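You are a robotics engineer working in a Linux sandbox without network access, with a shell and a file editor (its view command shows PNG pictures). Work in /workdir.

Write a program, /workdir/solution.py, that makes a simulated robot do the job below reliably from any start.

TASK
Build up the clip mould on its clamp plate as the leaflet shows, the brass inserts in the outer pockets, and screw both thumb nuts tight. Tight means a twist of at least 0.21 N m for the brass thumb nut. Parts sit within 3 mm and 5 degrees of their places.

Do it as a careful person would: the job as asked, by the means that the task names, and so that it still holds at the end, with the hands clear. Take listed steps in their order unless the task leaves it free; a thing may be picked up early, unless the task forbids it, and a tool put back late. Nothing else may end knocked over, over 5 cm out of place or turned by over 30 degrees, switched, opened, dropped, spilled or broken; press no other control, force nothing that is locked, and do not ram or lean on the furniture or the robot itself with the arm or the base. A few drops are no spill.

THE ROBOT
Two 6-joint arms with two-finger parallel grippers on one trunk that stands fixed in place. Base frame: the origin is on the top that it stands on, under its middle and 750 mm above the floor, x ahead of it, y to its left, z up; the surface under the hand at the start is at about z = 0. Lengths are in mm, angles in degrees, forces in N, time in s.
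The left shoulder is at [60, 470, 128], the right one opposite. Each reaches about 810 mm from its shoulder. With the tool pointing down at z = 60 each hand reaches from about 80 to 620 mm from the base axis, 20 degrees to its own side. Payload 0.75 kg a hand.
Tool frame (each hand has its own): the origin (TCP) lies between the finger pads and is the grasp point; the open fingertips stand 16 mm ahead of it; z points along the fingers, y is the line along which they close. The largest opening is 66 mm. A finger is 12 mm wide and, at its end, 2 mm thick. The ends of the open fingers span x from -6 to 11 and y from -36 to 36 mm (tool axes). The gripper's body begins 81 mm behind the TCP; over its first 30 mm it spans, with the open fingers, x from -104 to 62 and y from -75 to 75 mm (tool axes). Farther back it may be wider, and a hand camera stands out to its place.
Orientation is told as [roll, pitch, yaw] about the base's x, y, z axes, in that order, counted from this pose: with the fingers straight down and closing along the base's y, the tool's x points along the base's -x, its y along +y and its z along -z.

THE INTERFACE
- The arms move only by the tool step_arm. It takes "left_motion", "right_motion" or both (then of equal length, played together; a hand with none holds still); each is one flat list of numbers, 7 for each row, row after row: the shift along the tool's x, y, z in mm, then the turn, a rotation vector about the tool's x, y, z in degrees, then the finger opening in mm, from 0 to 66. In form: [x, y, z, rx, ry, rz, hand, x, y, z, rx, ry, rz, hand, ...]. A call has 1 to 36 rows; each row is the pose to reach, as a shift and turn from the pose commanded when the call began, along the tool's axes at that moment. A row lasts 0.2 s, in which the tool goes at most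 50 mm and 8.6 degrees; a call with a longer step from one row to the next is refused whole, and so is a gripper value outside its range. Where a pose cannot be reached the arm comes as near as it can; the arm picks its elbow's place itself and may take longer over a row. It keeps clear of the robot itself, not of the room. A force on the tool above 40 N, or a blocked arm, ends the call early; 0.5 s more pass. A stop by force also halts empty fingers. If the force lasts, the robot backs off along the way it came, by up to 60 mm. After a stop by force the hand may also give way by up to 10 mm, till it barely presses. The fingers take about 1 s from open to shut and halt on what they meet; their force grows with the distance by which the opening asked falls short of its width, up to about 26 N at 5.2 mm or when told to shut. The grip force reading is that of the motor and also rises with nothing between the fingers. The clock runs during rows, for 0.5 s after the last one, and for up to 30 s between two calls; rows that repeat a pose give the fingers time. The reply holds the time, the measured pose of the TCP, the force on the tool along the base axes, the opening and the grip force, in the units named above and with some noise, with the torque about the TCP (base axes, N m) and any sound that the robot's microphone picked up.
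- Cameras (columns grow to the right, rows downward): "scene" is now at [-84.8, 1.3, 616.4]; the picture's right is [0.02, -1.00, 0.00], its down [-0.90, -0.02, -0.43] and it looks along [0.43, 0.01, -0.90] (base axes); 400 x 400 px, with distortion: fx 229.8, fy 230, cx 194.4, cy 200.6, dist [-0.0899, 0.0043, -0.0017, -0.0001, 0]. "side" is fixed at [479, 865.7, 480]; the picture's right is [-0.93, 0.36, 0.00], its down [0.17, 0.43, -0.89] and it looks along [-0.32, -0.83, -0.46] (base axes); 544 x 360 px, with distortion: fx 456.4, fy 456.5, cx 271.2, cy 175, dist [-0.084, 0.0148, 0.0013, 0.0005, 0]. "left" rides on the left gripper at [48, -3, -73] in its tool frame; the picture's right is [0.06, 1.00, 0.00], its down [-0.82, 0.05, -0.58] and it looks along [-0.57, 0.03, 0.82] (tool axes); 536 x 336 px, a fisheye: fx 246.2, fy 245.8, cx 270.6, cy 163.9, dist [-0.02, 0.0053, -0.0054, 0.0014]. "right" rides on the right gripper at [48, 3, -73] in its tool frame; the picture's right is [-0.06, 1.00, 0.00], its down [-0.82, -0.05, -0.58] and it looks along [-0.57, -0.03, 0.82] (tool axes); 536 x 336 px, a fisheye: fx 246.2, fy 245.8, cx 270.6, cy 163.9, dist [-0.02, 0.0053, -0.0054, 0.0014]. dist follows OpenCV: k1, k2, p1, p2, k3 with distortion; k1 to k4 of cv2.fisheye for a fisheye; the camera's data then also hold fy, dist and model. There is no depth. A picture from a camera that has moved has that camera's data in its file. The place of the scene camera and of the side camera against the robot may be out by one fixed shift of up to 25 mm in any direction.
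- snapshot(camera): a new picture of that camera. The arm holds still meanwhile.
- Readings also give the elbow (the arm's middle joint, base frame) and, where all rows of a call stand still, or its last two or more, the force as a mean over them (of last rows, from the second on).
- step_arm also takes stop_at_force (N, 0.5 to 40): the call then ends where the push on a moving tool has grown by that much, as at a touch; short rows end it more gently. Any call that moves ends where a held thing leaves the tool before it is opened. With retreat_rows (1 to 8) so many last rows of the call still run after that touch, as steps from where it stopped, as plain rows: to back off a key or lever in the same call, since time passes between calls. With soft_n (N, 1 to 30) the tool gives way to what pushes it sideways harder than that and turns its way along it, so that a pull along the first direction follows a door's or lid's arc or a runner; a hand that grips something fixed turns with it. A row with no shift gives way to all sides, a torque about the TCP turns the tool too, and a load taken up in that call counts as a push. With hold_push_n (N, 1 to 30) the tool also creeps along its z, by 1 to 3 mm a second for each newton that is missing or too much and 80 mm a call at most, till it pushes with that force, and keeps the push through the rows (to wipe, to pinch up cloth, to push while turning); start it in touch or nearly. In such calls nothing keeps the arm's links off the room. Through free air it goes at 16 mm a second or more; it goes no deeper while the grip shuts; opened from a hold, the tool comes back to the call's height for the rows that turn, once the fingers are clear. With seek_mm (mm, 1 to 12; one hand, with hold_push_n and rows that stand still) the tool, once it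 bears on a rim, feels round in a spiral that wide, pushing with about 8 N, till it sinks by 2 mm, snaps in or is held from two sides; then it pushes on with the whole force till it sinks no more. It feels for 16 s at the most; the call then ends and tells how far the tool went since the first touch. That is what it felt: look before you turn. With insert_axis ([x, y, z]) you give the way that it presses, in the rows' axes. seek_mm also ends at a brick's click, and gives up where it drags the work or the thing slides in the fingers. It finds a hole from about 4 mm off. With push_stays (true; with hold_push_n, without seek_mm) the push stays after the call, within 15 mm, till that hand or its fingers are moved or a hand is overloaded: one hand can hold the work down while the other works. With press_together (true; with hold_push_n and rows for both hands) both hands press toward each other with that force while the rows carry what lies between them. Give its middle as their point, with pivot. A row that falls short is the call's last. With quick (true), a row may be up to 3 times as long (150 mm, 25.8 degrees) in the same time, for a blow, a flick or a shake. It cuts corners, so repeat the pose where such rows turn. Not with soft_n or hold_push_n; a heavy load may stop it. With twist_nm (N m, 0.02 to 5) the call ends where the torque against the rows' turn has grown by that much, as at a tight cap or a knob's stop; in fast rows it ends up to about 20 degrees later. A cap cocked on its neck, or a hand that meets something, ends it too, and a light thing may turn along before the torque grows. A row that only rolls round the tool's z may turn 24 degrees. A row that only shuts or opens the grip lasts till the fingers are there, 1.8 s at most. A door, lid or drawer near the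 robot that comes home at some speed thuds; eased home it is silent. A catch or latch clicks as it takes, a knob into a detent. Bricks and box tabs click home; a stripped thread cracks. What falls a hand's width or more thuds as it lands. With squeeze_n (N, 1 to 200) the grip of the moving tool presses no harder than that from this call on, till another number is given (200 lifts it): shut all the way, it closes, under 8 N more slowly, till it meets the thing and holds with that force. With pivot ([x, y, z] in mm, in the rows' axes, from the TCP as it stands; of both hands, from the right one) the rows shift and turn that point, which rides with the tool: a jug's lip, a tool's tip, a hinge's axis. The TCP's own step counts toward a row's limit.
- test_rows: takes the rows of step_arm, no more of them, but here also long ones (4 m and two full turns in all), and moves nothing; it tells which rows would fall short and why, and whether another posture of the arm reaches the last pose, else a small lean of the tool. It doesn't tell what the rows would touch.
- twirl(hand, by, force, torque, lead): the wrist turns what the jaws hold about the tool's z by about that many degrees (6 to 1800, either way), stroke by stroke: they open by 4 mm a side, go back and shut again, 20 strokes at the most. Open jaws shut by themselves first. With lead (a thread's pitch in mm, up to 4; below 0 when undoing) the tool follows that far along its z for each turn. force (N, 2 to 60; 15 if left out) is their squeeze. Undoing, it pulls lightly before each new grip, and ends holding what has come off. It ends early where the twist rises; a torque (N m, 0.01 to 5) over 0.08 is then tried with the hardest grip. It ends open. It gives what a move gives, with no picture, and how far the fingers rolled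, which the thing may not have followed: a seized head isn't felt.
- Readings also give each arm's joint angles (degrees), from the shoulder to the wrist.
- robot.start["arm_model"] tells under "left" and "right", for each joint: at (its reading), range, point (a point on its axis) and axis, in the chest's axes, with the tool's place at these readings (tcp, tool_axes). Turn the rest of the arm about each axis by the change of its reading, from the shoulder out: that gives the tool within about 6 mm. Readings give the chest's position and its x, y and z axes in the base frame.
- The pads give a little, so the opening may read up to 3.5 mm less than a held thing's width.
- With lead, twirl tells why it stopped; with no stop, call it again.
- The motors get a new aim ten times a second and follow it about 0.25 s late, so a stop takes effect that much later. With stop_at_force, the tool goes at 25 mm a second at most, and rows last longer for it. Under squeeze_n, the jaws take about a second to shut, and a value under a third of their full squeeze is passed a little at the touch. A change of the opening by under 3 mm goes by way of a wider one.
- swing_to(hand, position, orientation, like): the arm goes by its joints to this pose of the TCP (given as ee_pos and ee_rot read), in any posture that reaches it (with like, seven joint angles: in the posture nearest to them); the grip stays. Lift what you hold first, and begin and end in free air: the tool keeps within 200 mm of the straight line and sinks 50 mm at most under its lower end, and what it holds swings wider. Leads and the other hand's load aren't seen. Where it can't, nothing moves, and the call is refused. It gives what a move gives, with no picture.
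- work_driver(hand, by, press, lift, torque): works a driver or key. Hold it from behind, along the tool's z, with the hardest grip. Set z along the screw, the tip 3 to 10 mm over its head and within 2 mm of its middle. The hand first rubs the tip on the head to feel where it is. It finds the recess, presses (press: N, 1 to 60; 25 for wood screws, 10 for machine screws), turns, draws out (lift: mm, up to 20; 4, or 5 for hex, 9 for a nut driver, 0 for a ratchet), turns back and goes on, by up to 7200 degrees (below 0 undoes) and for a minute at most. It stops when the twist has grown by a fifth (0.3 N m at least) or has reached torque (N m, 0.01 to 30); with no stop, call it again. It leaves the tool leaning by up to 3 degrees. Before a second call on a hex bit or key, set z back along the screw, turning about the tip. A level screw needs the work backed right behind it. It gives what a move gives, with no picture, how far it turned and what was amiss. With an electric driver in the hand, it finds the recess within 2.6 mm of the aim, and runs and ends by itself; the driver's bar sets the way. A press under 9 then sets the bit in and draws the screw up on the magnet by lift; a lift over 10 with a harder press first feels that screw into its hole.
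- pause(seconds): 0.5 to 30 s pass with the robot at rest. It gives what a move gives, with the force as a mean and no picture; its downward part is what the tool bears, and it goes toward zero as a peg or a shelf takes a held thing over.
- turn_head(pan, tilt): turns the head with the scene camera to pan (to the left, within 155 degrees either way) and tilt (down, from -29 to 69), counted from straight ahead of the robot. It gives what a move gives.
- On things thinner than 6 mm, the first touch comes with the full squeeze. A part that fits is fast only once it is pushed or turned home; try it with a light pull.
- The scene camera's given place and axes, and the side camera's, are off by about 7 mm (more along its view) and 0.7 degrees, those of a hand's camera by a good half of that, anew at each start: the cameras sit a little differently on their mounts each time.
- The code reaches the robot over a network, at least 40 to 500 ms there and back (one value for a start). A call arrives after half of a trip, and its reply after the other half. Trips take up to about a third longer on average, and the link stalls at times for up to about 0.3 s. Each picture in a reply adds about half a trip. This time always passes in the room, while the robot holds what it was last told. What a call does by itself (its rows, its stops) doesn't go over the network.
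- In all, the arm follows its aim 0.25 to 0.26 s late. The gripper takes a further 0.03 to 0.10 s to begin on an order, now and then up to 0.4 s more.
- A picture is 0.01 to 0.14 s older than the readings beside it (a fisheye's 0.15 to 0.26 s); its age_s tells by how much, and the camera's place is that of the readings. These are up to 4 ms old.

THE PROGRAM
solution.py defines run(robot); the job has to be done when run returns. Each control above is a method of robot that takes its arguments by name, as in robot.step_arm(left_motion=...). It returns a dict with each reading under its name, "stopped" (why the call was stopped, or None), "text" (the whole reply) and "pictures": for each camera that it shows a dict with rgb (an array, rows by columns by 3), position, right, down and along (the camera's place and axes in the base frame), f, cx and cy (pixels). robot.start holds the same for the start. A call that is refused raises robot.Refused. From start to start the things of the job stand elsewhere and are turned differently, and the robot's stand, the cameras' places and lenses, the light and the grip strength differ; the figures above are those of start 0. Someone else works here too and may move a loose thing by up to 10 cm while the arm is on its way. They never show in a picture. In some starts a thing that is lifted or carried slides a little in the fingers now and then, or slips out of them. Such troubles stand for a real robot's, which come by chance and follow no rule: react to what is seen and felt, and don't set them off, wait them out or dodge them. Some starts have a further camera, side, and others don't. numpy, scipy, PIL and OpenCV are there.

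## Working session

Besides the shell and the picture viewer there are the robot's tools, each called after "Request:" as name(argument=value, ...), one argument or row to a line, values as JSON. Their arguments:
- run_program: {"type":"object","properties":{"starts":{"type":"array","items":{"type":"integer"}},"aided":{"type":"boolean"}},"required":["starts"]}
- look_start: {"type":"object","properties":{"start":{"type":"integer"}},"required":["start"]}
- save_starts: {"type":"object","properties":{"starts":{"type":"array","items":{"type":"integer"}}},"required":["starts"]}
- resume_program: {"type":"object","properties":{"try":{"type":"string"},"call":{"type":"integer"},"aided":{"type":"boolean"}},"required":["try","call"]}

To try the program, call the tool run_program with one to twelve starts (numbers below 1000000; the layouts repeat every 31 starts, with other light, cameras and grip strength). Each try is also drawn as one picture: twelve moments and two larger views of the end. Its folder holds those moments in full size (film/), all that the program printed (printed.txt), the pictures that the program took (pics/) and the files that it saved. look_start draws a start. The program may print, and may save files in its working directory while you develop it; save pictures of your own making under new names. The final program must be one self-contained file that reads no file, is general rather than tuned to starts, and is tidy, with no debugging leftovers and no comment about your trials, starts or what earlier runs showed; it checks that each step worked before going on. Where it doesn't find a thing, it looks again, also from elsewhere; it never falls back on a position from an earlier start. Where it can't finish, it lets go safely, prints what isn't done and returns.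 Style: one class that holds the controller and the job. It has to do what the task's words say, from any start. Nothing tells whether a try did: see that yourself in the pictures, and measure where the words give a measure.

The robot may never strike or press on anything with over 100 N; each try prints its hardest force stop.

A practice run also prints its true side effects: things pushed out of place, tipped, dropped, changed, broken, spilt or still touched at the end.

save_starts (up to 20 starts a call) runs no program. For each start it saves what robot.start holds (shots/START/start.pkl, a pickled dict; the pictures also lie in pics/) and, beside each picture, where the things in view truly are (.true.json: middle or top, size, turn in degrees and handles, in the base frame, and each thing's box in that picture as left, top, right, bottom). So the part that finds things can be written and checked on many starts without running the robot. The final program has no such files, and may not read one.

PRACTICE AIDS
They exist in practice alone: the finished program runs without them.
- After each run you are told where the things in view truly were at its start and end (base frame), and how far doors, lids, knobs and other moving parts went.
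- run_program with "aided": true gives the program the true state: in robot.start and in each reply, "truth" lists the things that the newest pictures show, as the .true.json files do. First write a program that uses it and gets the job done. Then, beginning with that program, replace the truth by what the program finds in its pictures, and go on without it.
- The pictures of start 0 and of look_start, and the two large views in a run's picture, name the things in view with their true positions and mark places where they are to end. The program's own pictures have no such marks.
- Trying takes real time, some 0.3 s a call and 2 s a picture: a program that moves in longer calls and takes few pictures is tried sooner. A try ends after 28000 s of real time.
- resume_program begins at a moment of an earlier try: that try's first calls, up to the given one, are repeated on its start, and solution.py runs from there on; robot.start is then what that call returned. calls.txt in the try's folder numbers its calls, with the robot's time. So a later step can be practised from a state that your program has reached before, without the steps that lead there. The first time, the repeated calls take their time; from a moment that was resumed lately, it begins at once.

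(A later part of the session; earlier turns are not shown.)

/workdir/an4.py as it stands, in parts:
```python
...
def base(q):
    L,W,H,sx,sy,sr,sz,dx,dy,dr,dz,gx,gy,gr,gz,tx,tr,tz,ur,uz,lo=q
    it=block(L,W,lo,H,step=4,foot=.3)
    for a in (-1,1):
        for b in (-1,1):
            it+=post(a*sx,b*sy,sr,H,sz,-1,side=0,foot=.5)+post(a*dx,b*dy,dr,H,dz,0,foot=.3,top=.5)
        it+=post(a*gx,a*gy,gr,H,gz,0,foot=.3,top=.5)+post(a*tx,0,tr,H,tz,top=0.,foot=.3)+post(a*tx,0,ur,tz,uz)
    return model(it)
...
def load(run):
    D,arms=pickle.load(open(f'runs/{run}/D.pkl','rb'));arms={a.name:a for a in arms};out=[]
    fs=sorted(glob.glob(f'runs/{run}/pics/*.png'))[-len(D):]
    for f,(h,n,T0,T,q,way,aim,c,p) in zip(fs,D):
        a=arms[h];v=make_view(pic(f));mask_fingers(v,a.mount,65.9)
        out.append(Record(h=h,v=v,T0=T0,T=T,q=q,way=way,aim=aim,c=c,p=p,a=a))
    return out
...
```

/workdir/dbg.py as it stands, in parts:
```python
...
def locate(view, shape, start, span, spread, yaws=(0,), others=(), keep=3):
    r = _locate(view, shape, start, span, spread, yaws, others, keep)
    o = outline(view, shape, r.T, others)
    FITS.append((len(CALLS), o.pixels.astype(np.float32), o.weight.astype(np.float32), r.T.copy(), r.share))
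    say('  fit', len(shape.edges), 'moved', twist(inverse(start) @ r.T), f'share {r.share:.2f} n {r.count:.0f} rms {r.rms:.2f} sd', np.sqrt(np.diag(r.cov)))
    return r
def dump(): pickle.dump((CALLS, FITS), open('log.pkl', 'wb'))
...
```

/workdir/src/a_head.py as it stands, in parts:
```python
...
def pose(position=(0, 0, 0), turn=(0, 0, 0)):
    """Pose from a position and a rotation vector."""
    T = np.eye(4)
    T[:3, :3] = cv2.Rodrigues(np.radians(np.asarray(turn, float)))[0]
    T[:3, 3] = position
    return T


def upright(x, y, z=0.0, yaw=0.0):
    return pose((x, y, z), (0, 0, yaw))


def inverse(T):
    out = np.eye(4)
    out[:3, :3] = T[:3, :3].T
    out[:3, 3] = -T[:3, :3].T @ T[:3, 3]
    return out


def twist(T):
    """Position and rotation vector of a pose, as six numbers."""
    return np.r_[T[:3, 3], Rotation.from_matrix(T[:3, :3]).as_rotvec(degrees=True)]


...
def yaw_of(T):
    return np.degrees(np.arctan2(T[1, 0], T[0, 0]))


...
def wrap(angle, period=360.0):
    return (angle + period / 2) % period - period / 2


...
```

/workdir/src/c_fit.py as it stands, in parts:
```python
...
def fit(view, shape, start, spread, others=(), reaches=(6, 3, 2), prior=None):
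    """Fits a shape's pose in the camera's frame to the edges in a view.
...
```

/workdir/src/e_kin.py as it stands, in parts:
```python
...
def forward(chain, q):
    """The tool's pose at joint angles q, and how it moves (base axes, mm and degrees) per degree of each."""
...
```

```bash
cd /workdir; cat > an6.py <<'E'
from an4 import *
from scipy.optimize import least_squares
ALL=pickle.load(open('/tmp/all.pkl','rb'))
Q=[214.5,91,16,96,34,5.15,18.7,66,19,3.05,22,29,19,3.85,32,66,5.8,87,4.67,112.3,1.6];m=base(Q)
for S,X in ALL.items():
    ch=X[0].a.chain;M=X[0].a.mount
    for x in X:
        T,J=forward(ch,x.q);x.J=J;x.F=T
    def joints(x,q): return forward(ch,x.q+q)[0]@inverse(x.F)@x.T0
    for x in X:
        pr=inverse(joints(x,np.array([-2,-.2,-.5,3,1.9,-1.8]))@M)@upright(265.5,0,0,90.3)
        x.r=locate(x.v,m,pr,(4,4,3),(1,1,1,.3,.3,.3));x.r=fit(x.v,m,x.r.T,(10,10,10,5,5,5),reaches=(2,2,2));x.Wt=np.linalg.cholesky(np.linalg.inv(x.r.cov+np.diag([.1,.1,.1,.03,.03,.03])**2)).T
    print(S,np.array([x.r.share for x in X]))
    def run(name,feat,n,sig):
        def res(p,raw=False):
            W=upright(p[0],p[1],0,p[2]);Mm=M@pose(p[3:6],p[6:9]);out=[]
            for x in X:
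                T=feat(x,p[9:])
                e=twist(inverse(x.r.T)@inverse(T@Mm)@W)
                out.append(np.r_[twist(inverse(T)@W@inverse(x.r.T)@inverse(Mm))] if raw else x.Wt@e)
            return np.array(out) if raw else np.r_[np.ravel(out),p[3:6]/1,p[6:9]/.5,p[9:]/sig]
        s=least_squares(res,np.r_[266,0,90,np.zeros(6+n)],loss='soft_l1',f_scale=3);p=s.x;r=res(p,True)
        print(' ',name,'chi',s.fun.std().round(2),'res',r.std(0),'med',np.median(abs(r),0),'W',p[:3],'M',p[3:9]);print('      ',p[9:]);return r
    grav=lambda x: x.J[2]/8.
    run('offsets',lambda x,p:joints(x,p),6,5)
    run('offsets+sag',lambda x,p:joints(x,p[:6]+p[6:12]*grav(x)),12,5)
    r=run('offsets+sag+play',lambda x,p:joints(x,p[:6]+p[6:12]*grav(x)+p[12:]*x.way),18,5)
    r=run('offsets+sag+gain',lambda x,p:joints(x,p[:6]+p[6:12]*grav(x)+p[12:]*(x.q-X[0].q)/100),18,5)
pickle.dump(ALL,open('/tmp/all2.pkl','wb'))
E
time python an6.py
```

```text
31 [0.93 0.92 0.94 0.92 0.93 0.91 0.9  0.91 0.83 0.87 0.94 0.92 0.89 0.9  0.93 0.92 0.9  0.84 0.83 0.86 0.94 0.9  0.88 0.87 0.92 0.91 0.91 0.91 0.91 0.93 0.95 0.95 0.93
 0.95]
  offsets chi 2.09 res [1.27 0.57 0.72 0.2  0.37 0.12] med [0.84 0.39 0.28 0.18 0.25 0.09] W [250.39  -5.54  88.79] M [-0.02  0.14  0.74 -0.15  0.01 -0.03]
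       [ 0.01 -0.46 -0.11  2.75  1.84 -1.36]
  offsets+sag chi 2.02 res [1.22 0.58 0.7  0.2  0.36 0.12] med [0.73 0.4  0.21 0.16 0.24 0.09] W [250.47  -5.57  88.85] M [-0.07  0.59  0.08 -0.15  0.02 -0.02]
       [-0.   -0.47  0.79  2.77  1.72 -1.32  0.   -0.04  1.23  0.88 -0.44 -0.05]
  offsets+sag+play chi 1.96 res [1.22 0.59 0.7  0.19 0.36 0.12] med [0.77 0.42 0.23 0.16 0.23 0.09] W [250.45  -5.67  88.83] M [-0.05  0.66 -0.03 -0.15  0.   -0.01]
       [ 0.   -0.5   0.81  2.77  1.71 -1.31 -0.   -0.08  1.27  0.4  -0.54 -0.05 -0.    0.    0.01  0.02  0.   -0.  ]
  offsets+sag+gain chi 1.94 res [1.23 0.55 0.66 0.2  0.36 0.13] med [0.89 0.42 0.26 0.16 0.27 0.1 ] W [250.9   -6.59  88.81] M [-0.05  0.32  0.35 -0.16  0.02 -0.01]
       [ 0.01  0.85 -0.39  2.78  1.99 -1.33  0.    0.95  0.22  0.48  0.16 -0.03 -0.39  0.77  0.13  0.06 -0.25 -0.01]
62 [0.91 0.93 0.89 0.87 0.92 0.9  0.89 0.91 0.79 0.87 0.92 0.92 0.87 0.89 0.89 0.9  0.88 0.81 0.81 0.81 0.9  0.88 0.83 0.85 0.94 0.88 0.93 0.9  0.92 0.93 0.96 0.94 0.9
 0.94]
  offsets chi 2.15 res [1.2  0.59 0.73 0.21 0.35 0.11] med [0.73 0.41 0.31 0.12 0.25 0.07] W [250.57  -5.61  88.8 ] M [-0.06  0.54  0.54 -0.06 -0.01  0.02]
       [ 0.   -0.41 -0.13  2.74  1.82 -1.33]
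  offsets+sag chi 2.1 res [1.16 0.6  0.72 0.2  0.34 0.11] med [0.65 0.39 0.28 0.12 0.22 0.07] W [250.45  -5.67  88.83] M [-0.1   0.9  -0.   -0.06 -0.01  0.03]
       [ 0.01 -0.39  0.92  2.77  1.71 -1.29 -0.    0.01  1.44  0.59 -0.62 -0.05]
  offsets+sag+play chi 2.07 res [1.16 0.59 0.71 0.2  0.34 0.11] med [0.64 0.41 0.34 0.13 0.21 0.07] W [250.43  -5.71  88.82] M [-0.1   0.92 -0.04 -0.05 -0.01  0.02]
       [ 0.01 -0.39  0.88  2.77  1.72 -1.3   0.    0.    1.41  0.58 -0.78 -0.05 -0.   -0.    0.01 -0.    0.01  0.  ]
  offsets+sag+gain chi 2.03 res [1.18 0.57 0.66 0.2  0.34 0.11] med [0.67 0.44 0.27 0.13 0.26 0.07] W [250.84  -6.63  88.8 ] M [-0.1   0.48  0.52 -0.06 -0.01  0.03]
       [ 0.02  0.76 -0.23  2.78  2.03 -1.3   0.    0.85  0.54 -1.46 -0.17 -0.05 -0.3   0.91  0.35  1.12 -0.05 -0.01]
93 [0.93 0.94 0.92 0.91 0.94 0.91 0.91 0.93 0.83 0.85 0.95 0.92 0.89 0.91 0.9  0.93 0.89 0.84 0.85 0.88 0.92 0.9  0.86 0.87 0.92 0.89 0.93 0.92 0.92 0.93 0.96 0.95 0.95
 0.95]
  offsets chi 2.2 res [1.17 0.83 0.65 0.24 0.33 0.1 ] med [0.86 0.51 0.32 0.15 0.27 0.06] W [250.43  -5.73  88.72] M [ 0.03  0.19  0.65 -0.11  0.   -0.01]
       [-0.   -0.36 -0.25  2.77  1.92 -1.42]
  offsets+sag chi 2.14 res [1.12 0.84 0.62 0.22 0.31 0.1 ] med [0.78 0.46 0.3  0.14 0.23 0.06] W [250.28  -5.57  88.77] M [-0.01  0.47  0.18 -0.12  0.01  0.  ]
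       [-0.   -0.47  0.96  2.8   1.8  -1.37  0.   -0.07  1.6   0.26 -0.61 -0.05]
  offsets+sag+play chi 2.1 res [1.13 0.82 0.62 0.22 0.31 0.1 ] med [0.8  0.46 0.29 0.14 0.24 0.07] W [250.31  -5.59  88.77] M [-0.02  0.49  0.1  -0.12  0.    0.01]
       [-0.01 -0.45  0.97  2.8   1.8  -1.36  0.   -0.07  1.63 -0.05 -0.81 -0.06 -0.01 -0.01  0.01  0.01  0.01  0.  ]
  offsets+sag+gain chi 2.06 res [1.15 0.79 0.55 0.22 0.31 0.09] med [0.88 0.45 0.27 0.14 0.26 0.06] W [250.73  -6.62  88.73] M [-0.02  0.4   0.15 -0.13  0.02  0.01]
       [ 0.01  1.2  -0.61  2.81  2.01 -1.39 -0.    1.25 -0.07 -2.87  0.25 -0.05 -0.38  1.28  0.35  1.96  0.17 -0.01]
real	1m8.171s
user	1m6.350s
sys	0m1.982s
```

```bash
cd /workdir; cat > an8.py <<'E'
from an4 import *
from scipy.optimize import least_squares
ALL=pickle.load(open('/tmp/all2.pkl','rb'))
Q=[214.5,91,16,96,34,5.15,18.7,66,19,3.05,22,29,19,3.85,32,66,5.8,87,4.67,112.3,1.6];m=base(Q)
R={}
for S,X in ALL.items():
    ch=X[0].a.chain;M=X[0].a.mount
    def joints(x,q): return forward(ch,x.q+q)[0]@inverse(x.F)@x.T0
    def cam(x,p): return joints(x,p[9:15]+np.r_[0,p[15:],0,0,0]*x.J[2]/8)@M@pose(p[3:6],p[6:9])
    def res(p):
        W=upright(p[0],p[1],0,p[2])
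        return np.r_[np.ravel([x.Wt@twist(inverse(x.r.T)@inverse(cam(x,p))@W) for x in X]),p[3:6]/1,p[6:9]/.5,p[9:]/5]
    p=least_squares(res,np.r_[250,-5,89,np.zeros(14)],loss='soft_l1',f_scale=3).x;W=upright(p[0],p[1],0,p[2])
    for i,x in enumerate(X):
        pr=inverse(cam(x,p))@W;r=fit(x.v,m,pr,(3,3,3,.01,.01,1),reaches=(3,2,2));e=twist(inverse(pr)@r.T)[[0,1,2,5]]
        R.setdefault(i,[]).append((e,twist(inverse(pr)@x.r.T)[3:5],r.rms,x.r.rms,twist(inverse(W)@cam(x,p)@inverse(M))[:3],wrap(yaw_of(inverse(W)@x.T0))))
    print(S,p[9:],np.std([R[i][-1][0] for i in R],0))
for i,r in R.items(): print(i,r[0][4].round(0),round(r[0][5]),*[a[0].round(1) for a in r],'tilt',*[a[1].round(1) for a in r],round(r[0][2],2),round(r[0][3],2))
E
time python an8.py
```

```text
31 [-0.   -0.56  0.43  2.77  1.78 -1.35 -0.08  0.68] [0.25 0.45 0.52 0.11]
62 [ 0.   -0.39  0.48  2.77  1.76 -1.31  0.01  0.81] [0.23 0.48 0.54 0.1 ]
93 [ 0.   -0.45  0.51  2.8   1.84 -1.38 -0.07  0.97] [0.27 0.46 0.47 0.1 ]
0 [ 62. -32. 161.] 23 [ 0.  -0.  -0.2 -0.1] [ 0.1 -0.1 -0.2 -0. ] [-0.  0. -0. -0.] tilt [-0.3  0. ] [ 0.1 -0.2] [ 0.1 -0.2] 0.33 0.33
1 [ 43.  -1. 144.] 109 [ 0.1 -0.5  0.   0.1] [-0.1 -0.8 -0.   0.2] [ 0.2 -0.4 -0.2  0.1] tilt [-0.1 -0.1] [-0.1 -0.1] [-0.  -0.1] 0.35 0.33
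2 [ 40.  32. 168.] 105 [-0.   0.2 -0.1  0.1] [-0.2  0.  -0.3  0. ] [ 0.1  0.1 -0.3  0.1] tilt [-0.3 -0.1] [-0.3 -0.2] [-0.3 -0.2] 0.39 0.36
3 [ 41.  35. 165.] 104 [ 0.1 -0.  -0.2  0. ] [ 0.1  0.3 -0.3  0. ] [-0.1  0.1 -0.3  0. ] tilt [-0.3 -0.3] [-0.3 -0.2] [-0.3 -0.2] 0.41 0.37
4 [ 18. -47. 149.] -15 [-0.  -0.4 -0.3  0. ] [ 0.   0.1 -0.   0. ] [-0.1 -0.2  0.  -0. ] tilt [-0.1  0. ] [-0.1 -0. ] [-0.1  0.1] 0.39 0.39
5 [ 67. -62. 166.] 11 [ 0.   0.1  0.3 -0. ] [-0.4  0.3  0.3 -0. ] [-0.3  0.3  0.7 -0. ] tilt [0. 0.] [ 0. -0.] [-0.1  0.1] 0.33 0.33
6 [ 25. -69. 147.] 11 [-0.3 -0.3 -0.1  0. ] [-0.1 -0.2 -0.  -0. ] [ 0.   0.  -0.1  0.1] tilt [-0.2  0.2] [-0.2  0.2] [-0.2  0.3] 0.32 0.32
7 [ 19. -68. 148.] 11 [ 0.  -0.1 -0.5 -0. ] [-0.2 -0.5 -0.2 -0.1] [ 0.2 -0.  -0.2 -0. ] tilt [-0.5  0.3] [-0.4  0.3] [-0.1  0.4] 0.33 0.31
8 [-55.  60. 127.] 142 [ 0.2 -0.3  0.3 -0.1] [ 0.5 -0.2  0.5 -0.1] [ 0.2 -0.3  0.2 -0.1] tilt [0.3 0.5] [-0.1  0. ] [0.1 0.2] 0.38 0.38
9 [  0.  38. 139.] -178 [ 0.3 -0.6 -0.5  0.1] [-0.1 -0.5 -0.2  0.1] [ 0.3 -0.6 -0.7 -0. ] tilt [-0.3 -0.3] [-0.4 -0.3] [-0.3 -0.6] 0.39 0.35
10 [ 26. -22. 175.] 12 [-0.4  0.  -0.5 -0.2] [ 0.2  0.2 -0.1 -0.1] [-0.6 -0.2 -0.3 -0.1] tilt [ 0.1 -0.1] [0.1 0.1] [-0.2 -0.1] 0.37 0.36
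11 [ 34. -27. 175.] 13 [-0.5  0.  -0.  -0.1] [-0.1 -0.2 -0.3 -0.1] [-0.6  0.1 -0.3 -0.1] tilt [ 0.1 -0.1] [-0.  0.] [-0.1 -0.2] 0.35 0.33
12 [  9.  91. 263.] 85 [ 0.4  1.1 -0.3 -0.2] [ 0.1  1.2 -0.2 -0.2] [-0.   1.5 -0.7 -0.3] tilt [-0.5 -0.2] [-0.6 -0.1] [-0.6 -0.2] 0.36 0.33
13 [ 13.  35. 212.] 149 [-0.3  0.1 -0.7 -0. ] [-0.   0.1 -0.6  0.1] [-0.2 -0.1 -0.6 -0.1] tilt [-0.2 -0.1] [-0.2 -0.2] [-0.3 -0.2] 0.33 0.31
14 [ 50.  -1. 143.] -30 [ 0.1 -0.3  0.3  0.1] [ 0.2 -0.4  0.   0.1] [ 0.  -0.7  0.   0.1] tilt [-0.2 -0. ] [-0.3 -0.5] [-0.2 -0.3] 0.36 0.34
15 [ 45.  -5. 145.] -30 [ 0.2 -0.4  0.1  0.1] [ 0.1 -0.3 -0.1  0.1] [ 0.1 -0.3  0.1  0.1] tilt [-0.1 -0.3] [-0.1 -0.3] [-0.1  0.1] 0.37 0.34
16 [ 41.  53. 168.] 5 [0.1 0.1 0.1 0. ] [ 0.   0.1  0.1 -0.1] [-0.1  0.1  0.2  0. ] tilt [-0.3 -0.1] [-0.3 -0.2] [-0.3 -0.1] 0.39 0.38
17 [  4.  40. 136.] 139 [ 0.4 -0.5  0.3 -0. ] [ 0.6 -0.3 -0.1 -0. ] [ 0.5 -0.3  0.1 -0. ] tilt [-0.3 -0.1] [-0.4  0. ] [-0.3 -0. ] 0.43 0.38
18 [ 64.  72. 172.] 67 [0.4 0.7 1.9 0.1] [0.3 0.5 1.9 0.2] [0.3 0.5 1.4 0.2] tilt [-0.5  0.1] [-0.5 -0.1] [-0.5 -0.1] 0.38 0.34
19 [ 59.  70. 171.] 67 [0.1 0.6 1.4 0.2] [0.3 0.6 1.7 0.1] [0.1 0.4 1.2 0.1] tilt [-0.5 -0. ] [-0.6 -0.2] [-0.6 -0.1] 0.39 0.33
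20 [ 30.  52. 204.] -2 [-0.1  0.6 -0.1 -0.2] [ 0.1  0.2 -0.2 -0.1] [ 0.1  0.5 -0.2 -0.1] tilt [-0.2 -0.1] [-0.2 -0.1] [-0.1 -0. ] 0.36 0.34
21 [ 52.   5. 144.] 47 [ 0.  -0.4  0.3  0. ] [ 0.1 -0.6  0.3  0.1] [ 0.4 -0.4  0.1  0.1] tilt [-0.1  0.1] [-0.1  0.1] [-0.  -0.1] 0.31 0.3
22 [-12.  86. 168.] 122 [ 0.2  0.5  0.3 -0.1] [ 0.4  0.6  0.  -0. ] [0.2 0.4 0.2 0. ] tilt [-0.5 -0.4] [-0.9 -0.7] [-0.4  0.2] 0.38 0.38
23 [-12.  88. 168.] 122 [ 0.4  0.5  0.2 -0.1] [ 0.2  0.2  0.  -0.1] [ 0.4  0.5  0.1 -0.1] tilt [-0.5 -0.7] [-0.6 -0.7] [-0.5  0.1] 0.41 0.37
24 [ 39.   3. 167.] -49 [ 0.1  0.1 -0.2  0.1] [-0.1 -0.2  0.2  0. ] [-0.  0.  0.  0.] tilt [-0.3  0.1] [-0.3  0.2] [-0.5  0. ] 0.33 0.32
25 [ 86. -43. 137.] 24 [-0.1 -0.3 -0.3  0.1] [ 0.  -0.3 -0.2  0.1] [ 0.1 -0.3 -0.4  0.1] tilt [-0.1 -0.3] [-0.1 -0.3] [ 0.1 -0.1] 0.3 0.29
26 [ 65. -27. 170.] -61 [-0.   0.  -0.2  0.2] [0.1 0.1 0.1 0.1] [ 0.  -0.2 -0.2  0.1] tilt [-0.1 -0.2] [-0.1 -0.1] [-0.  -0.2] 0.27 0.25
27 [ 66. -22. 170.] -61 [-0.1  0.1 -0.   0.1] [0.  0.1 0.1 0.1] [ 0.1  0.3 -0.2  0.1] tilt [-0.1 -0.2] [-0.2 -0. ] [ 0.  -0.3] 0.29 0.27
28 [ 27. -48. 150.] -101 [ 0.2 -0.2  0.6 -0. ] [ 0.3 -0.1  0.6  0.1] [ 0.4 -0.3  0.4 -0. ] tilt [-0.8 -0.2] [-0.5 -0.2] [-0.7 -0.2] 0.38 0.35
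29 [ 92. -27. 200.] -44 [-0.1  0.7  0.2  0. ] [-0.1  0.8  0.4  0. ] [-0.5  0.5  0.4  0.1] tilt [-0.3 -0.3] [-0.1 -0.2] [-0.3 -0.3] 0.31 0.32
30 [ 56. -22. 265.] 53 [-0.1  0.7 -0.5 -0.2] [-0.3  1.  -0.2 -0.2] [-0.   0.9 -0.4 -0.2] tilt [0.1 0.3] [-0.1  0.4] [-0.5 -0.2] 0.28 0.25
31 [ 64. -21. 262.] 53 [-0.8  1.   0.  -0.1] [-0.2  1.1 -0.3 -0.1] [-0.   0.7 -0.2 -0.1] tilt [-0.4  0.5] [-0.   0.3] [0.  0.3] 0.26 0.26
32 [ -8.  18. 262.] 99 [-0.  -0.1  0.  -0.2] [-0.1 -0.1 -0.1 -0.2] [-0.  -0.   0.  -0.1] tilt [-0.5 -0.3] [-0.3 -0.2] [-0.3 -0.2] 0.31 0.29
33 [ 21. -88. 205.] -93 [-0.2 -0.5  1.1 -0.1] [-0.4 -0.7  1.2 -0.1] [-0.4 -0.7  0.9 -0.2] tilt [-0.5 -0.2] [-0.2 -0.2] [-0.5 -0.1] 0.29 0.29
real	0m12.234s
user	0m11.774s
sys	0m0.612s
```

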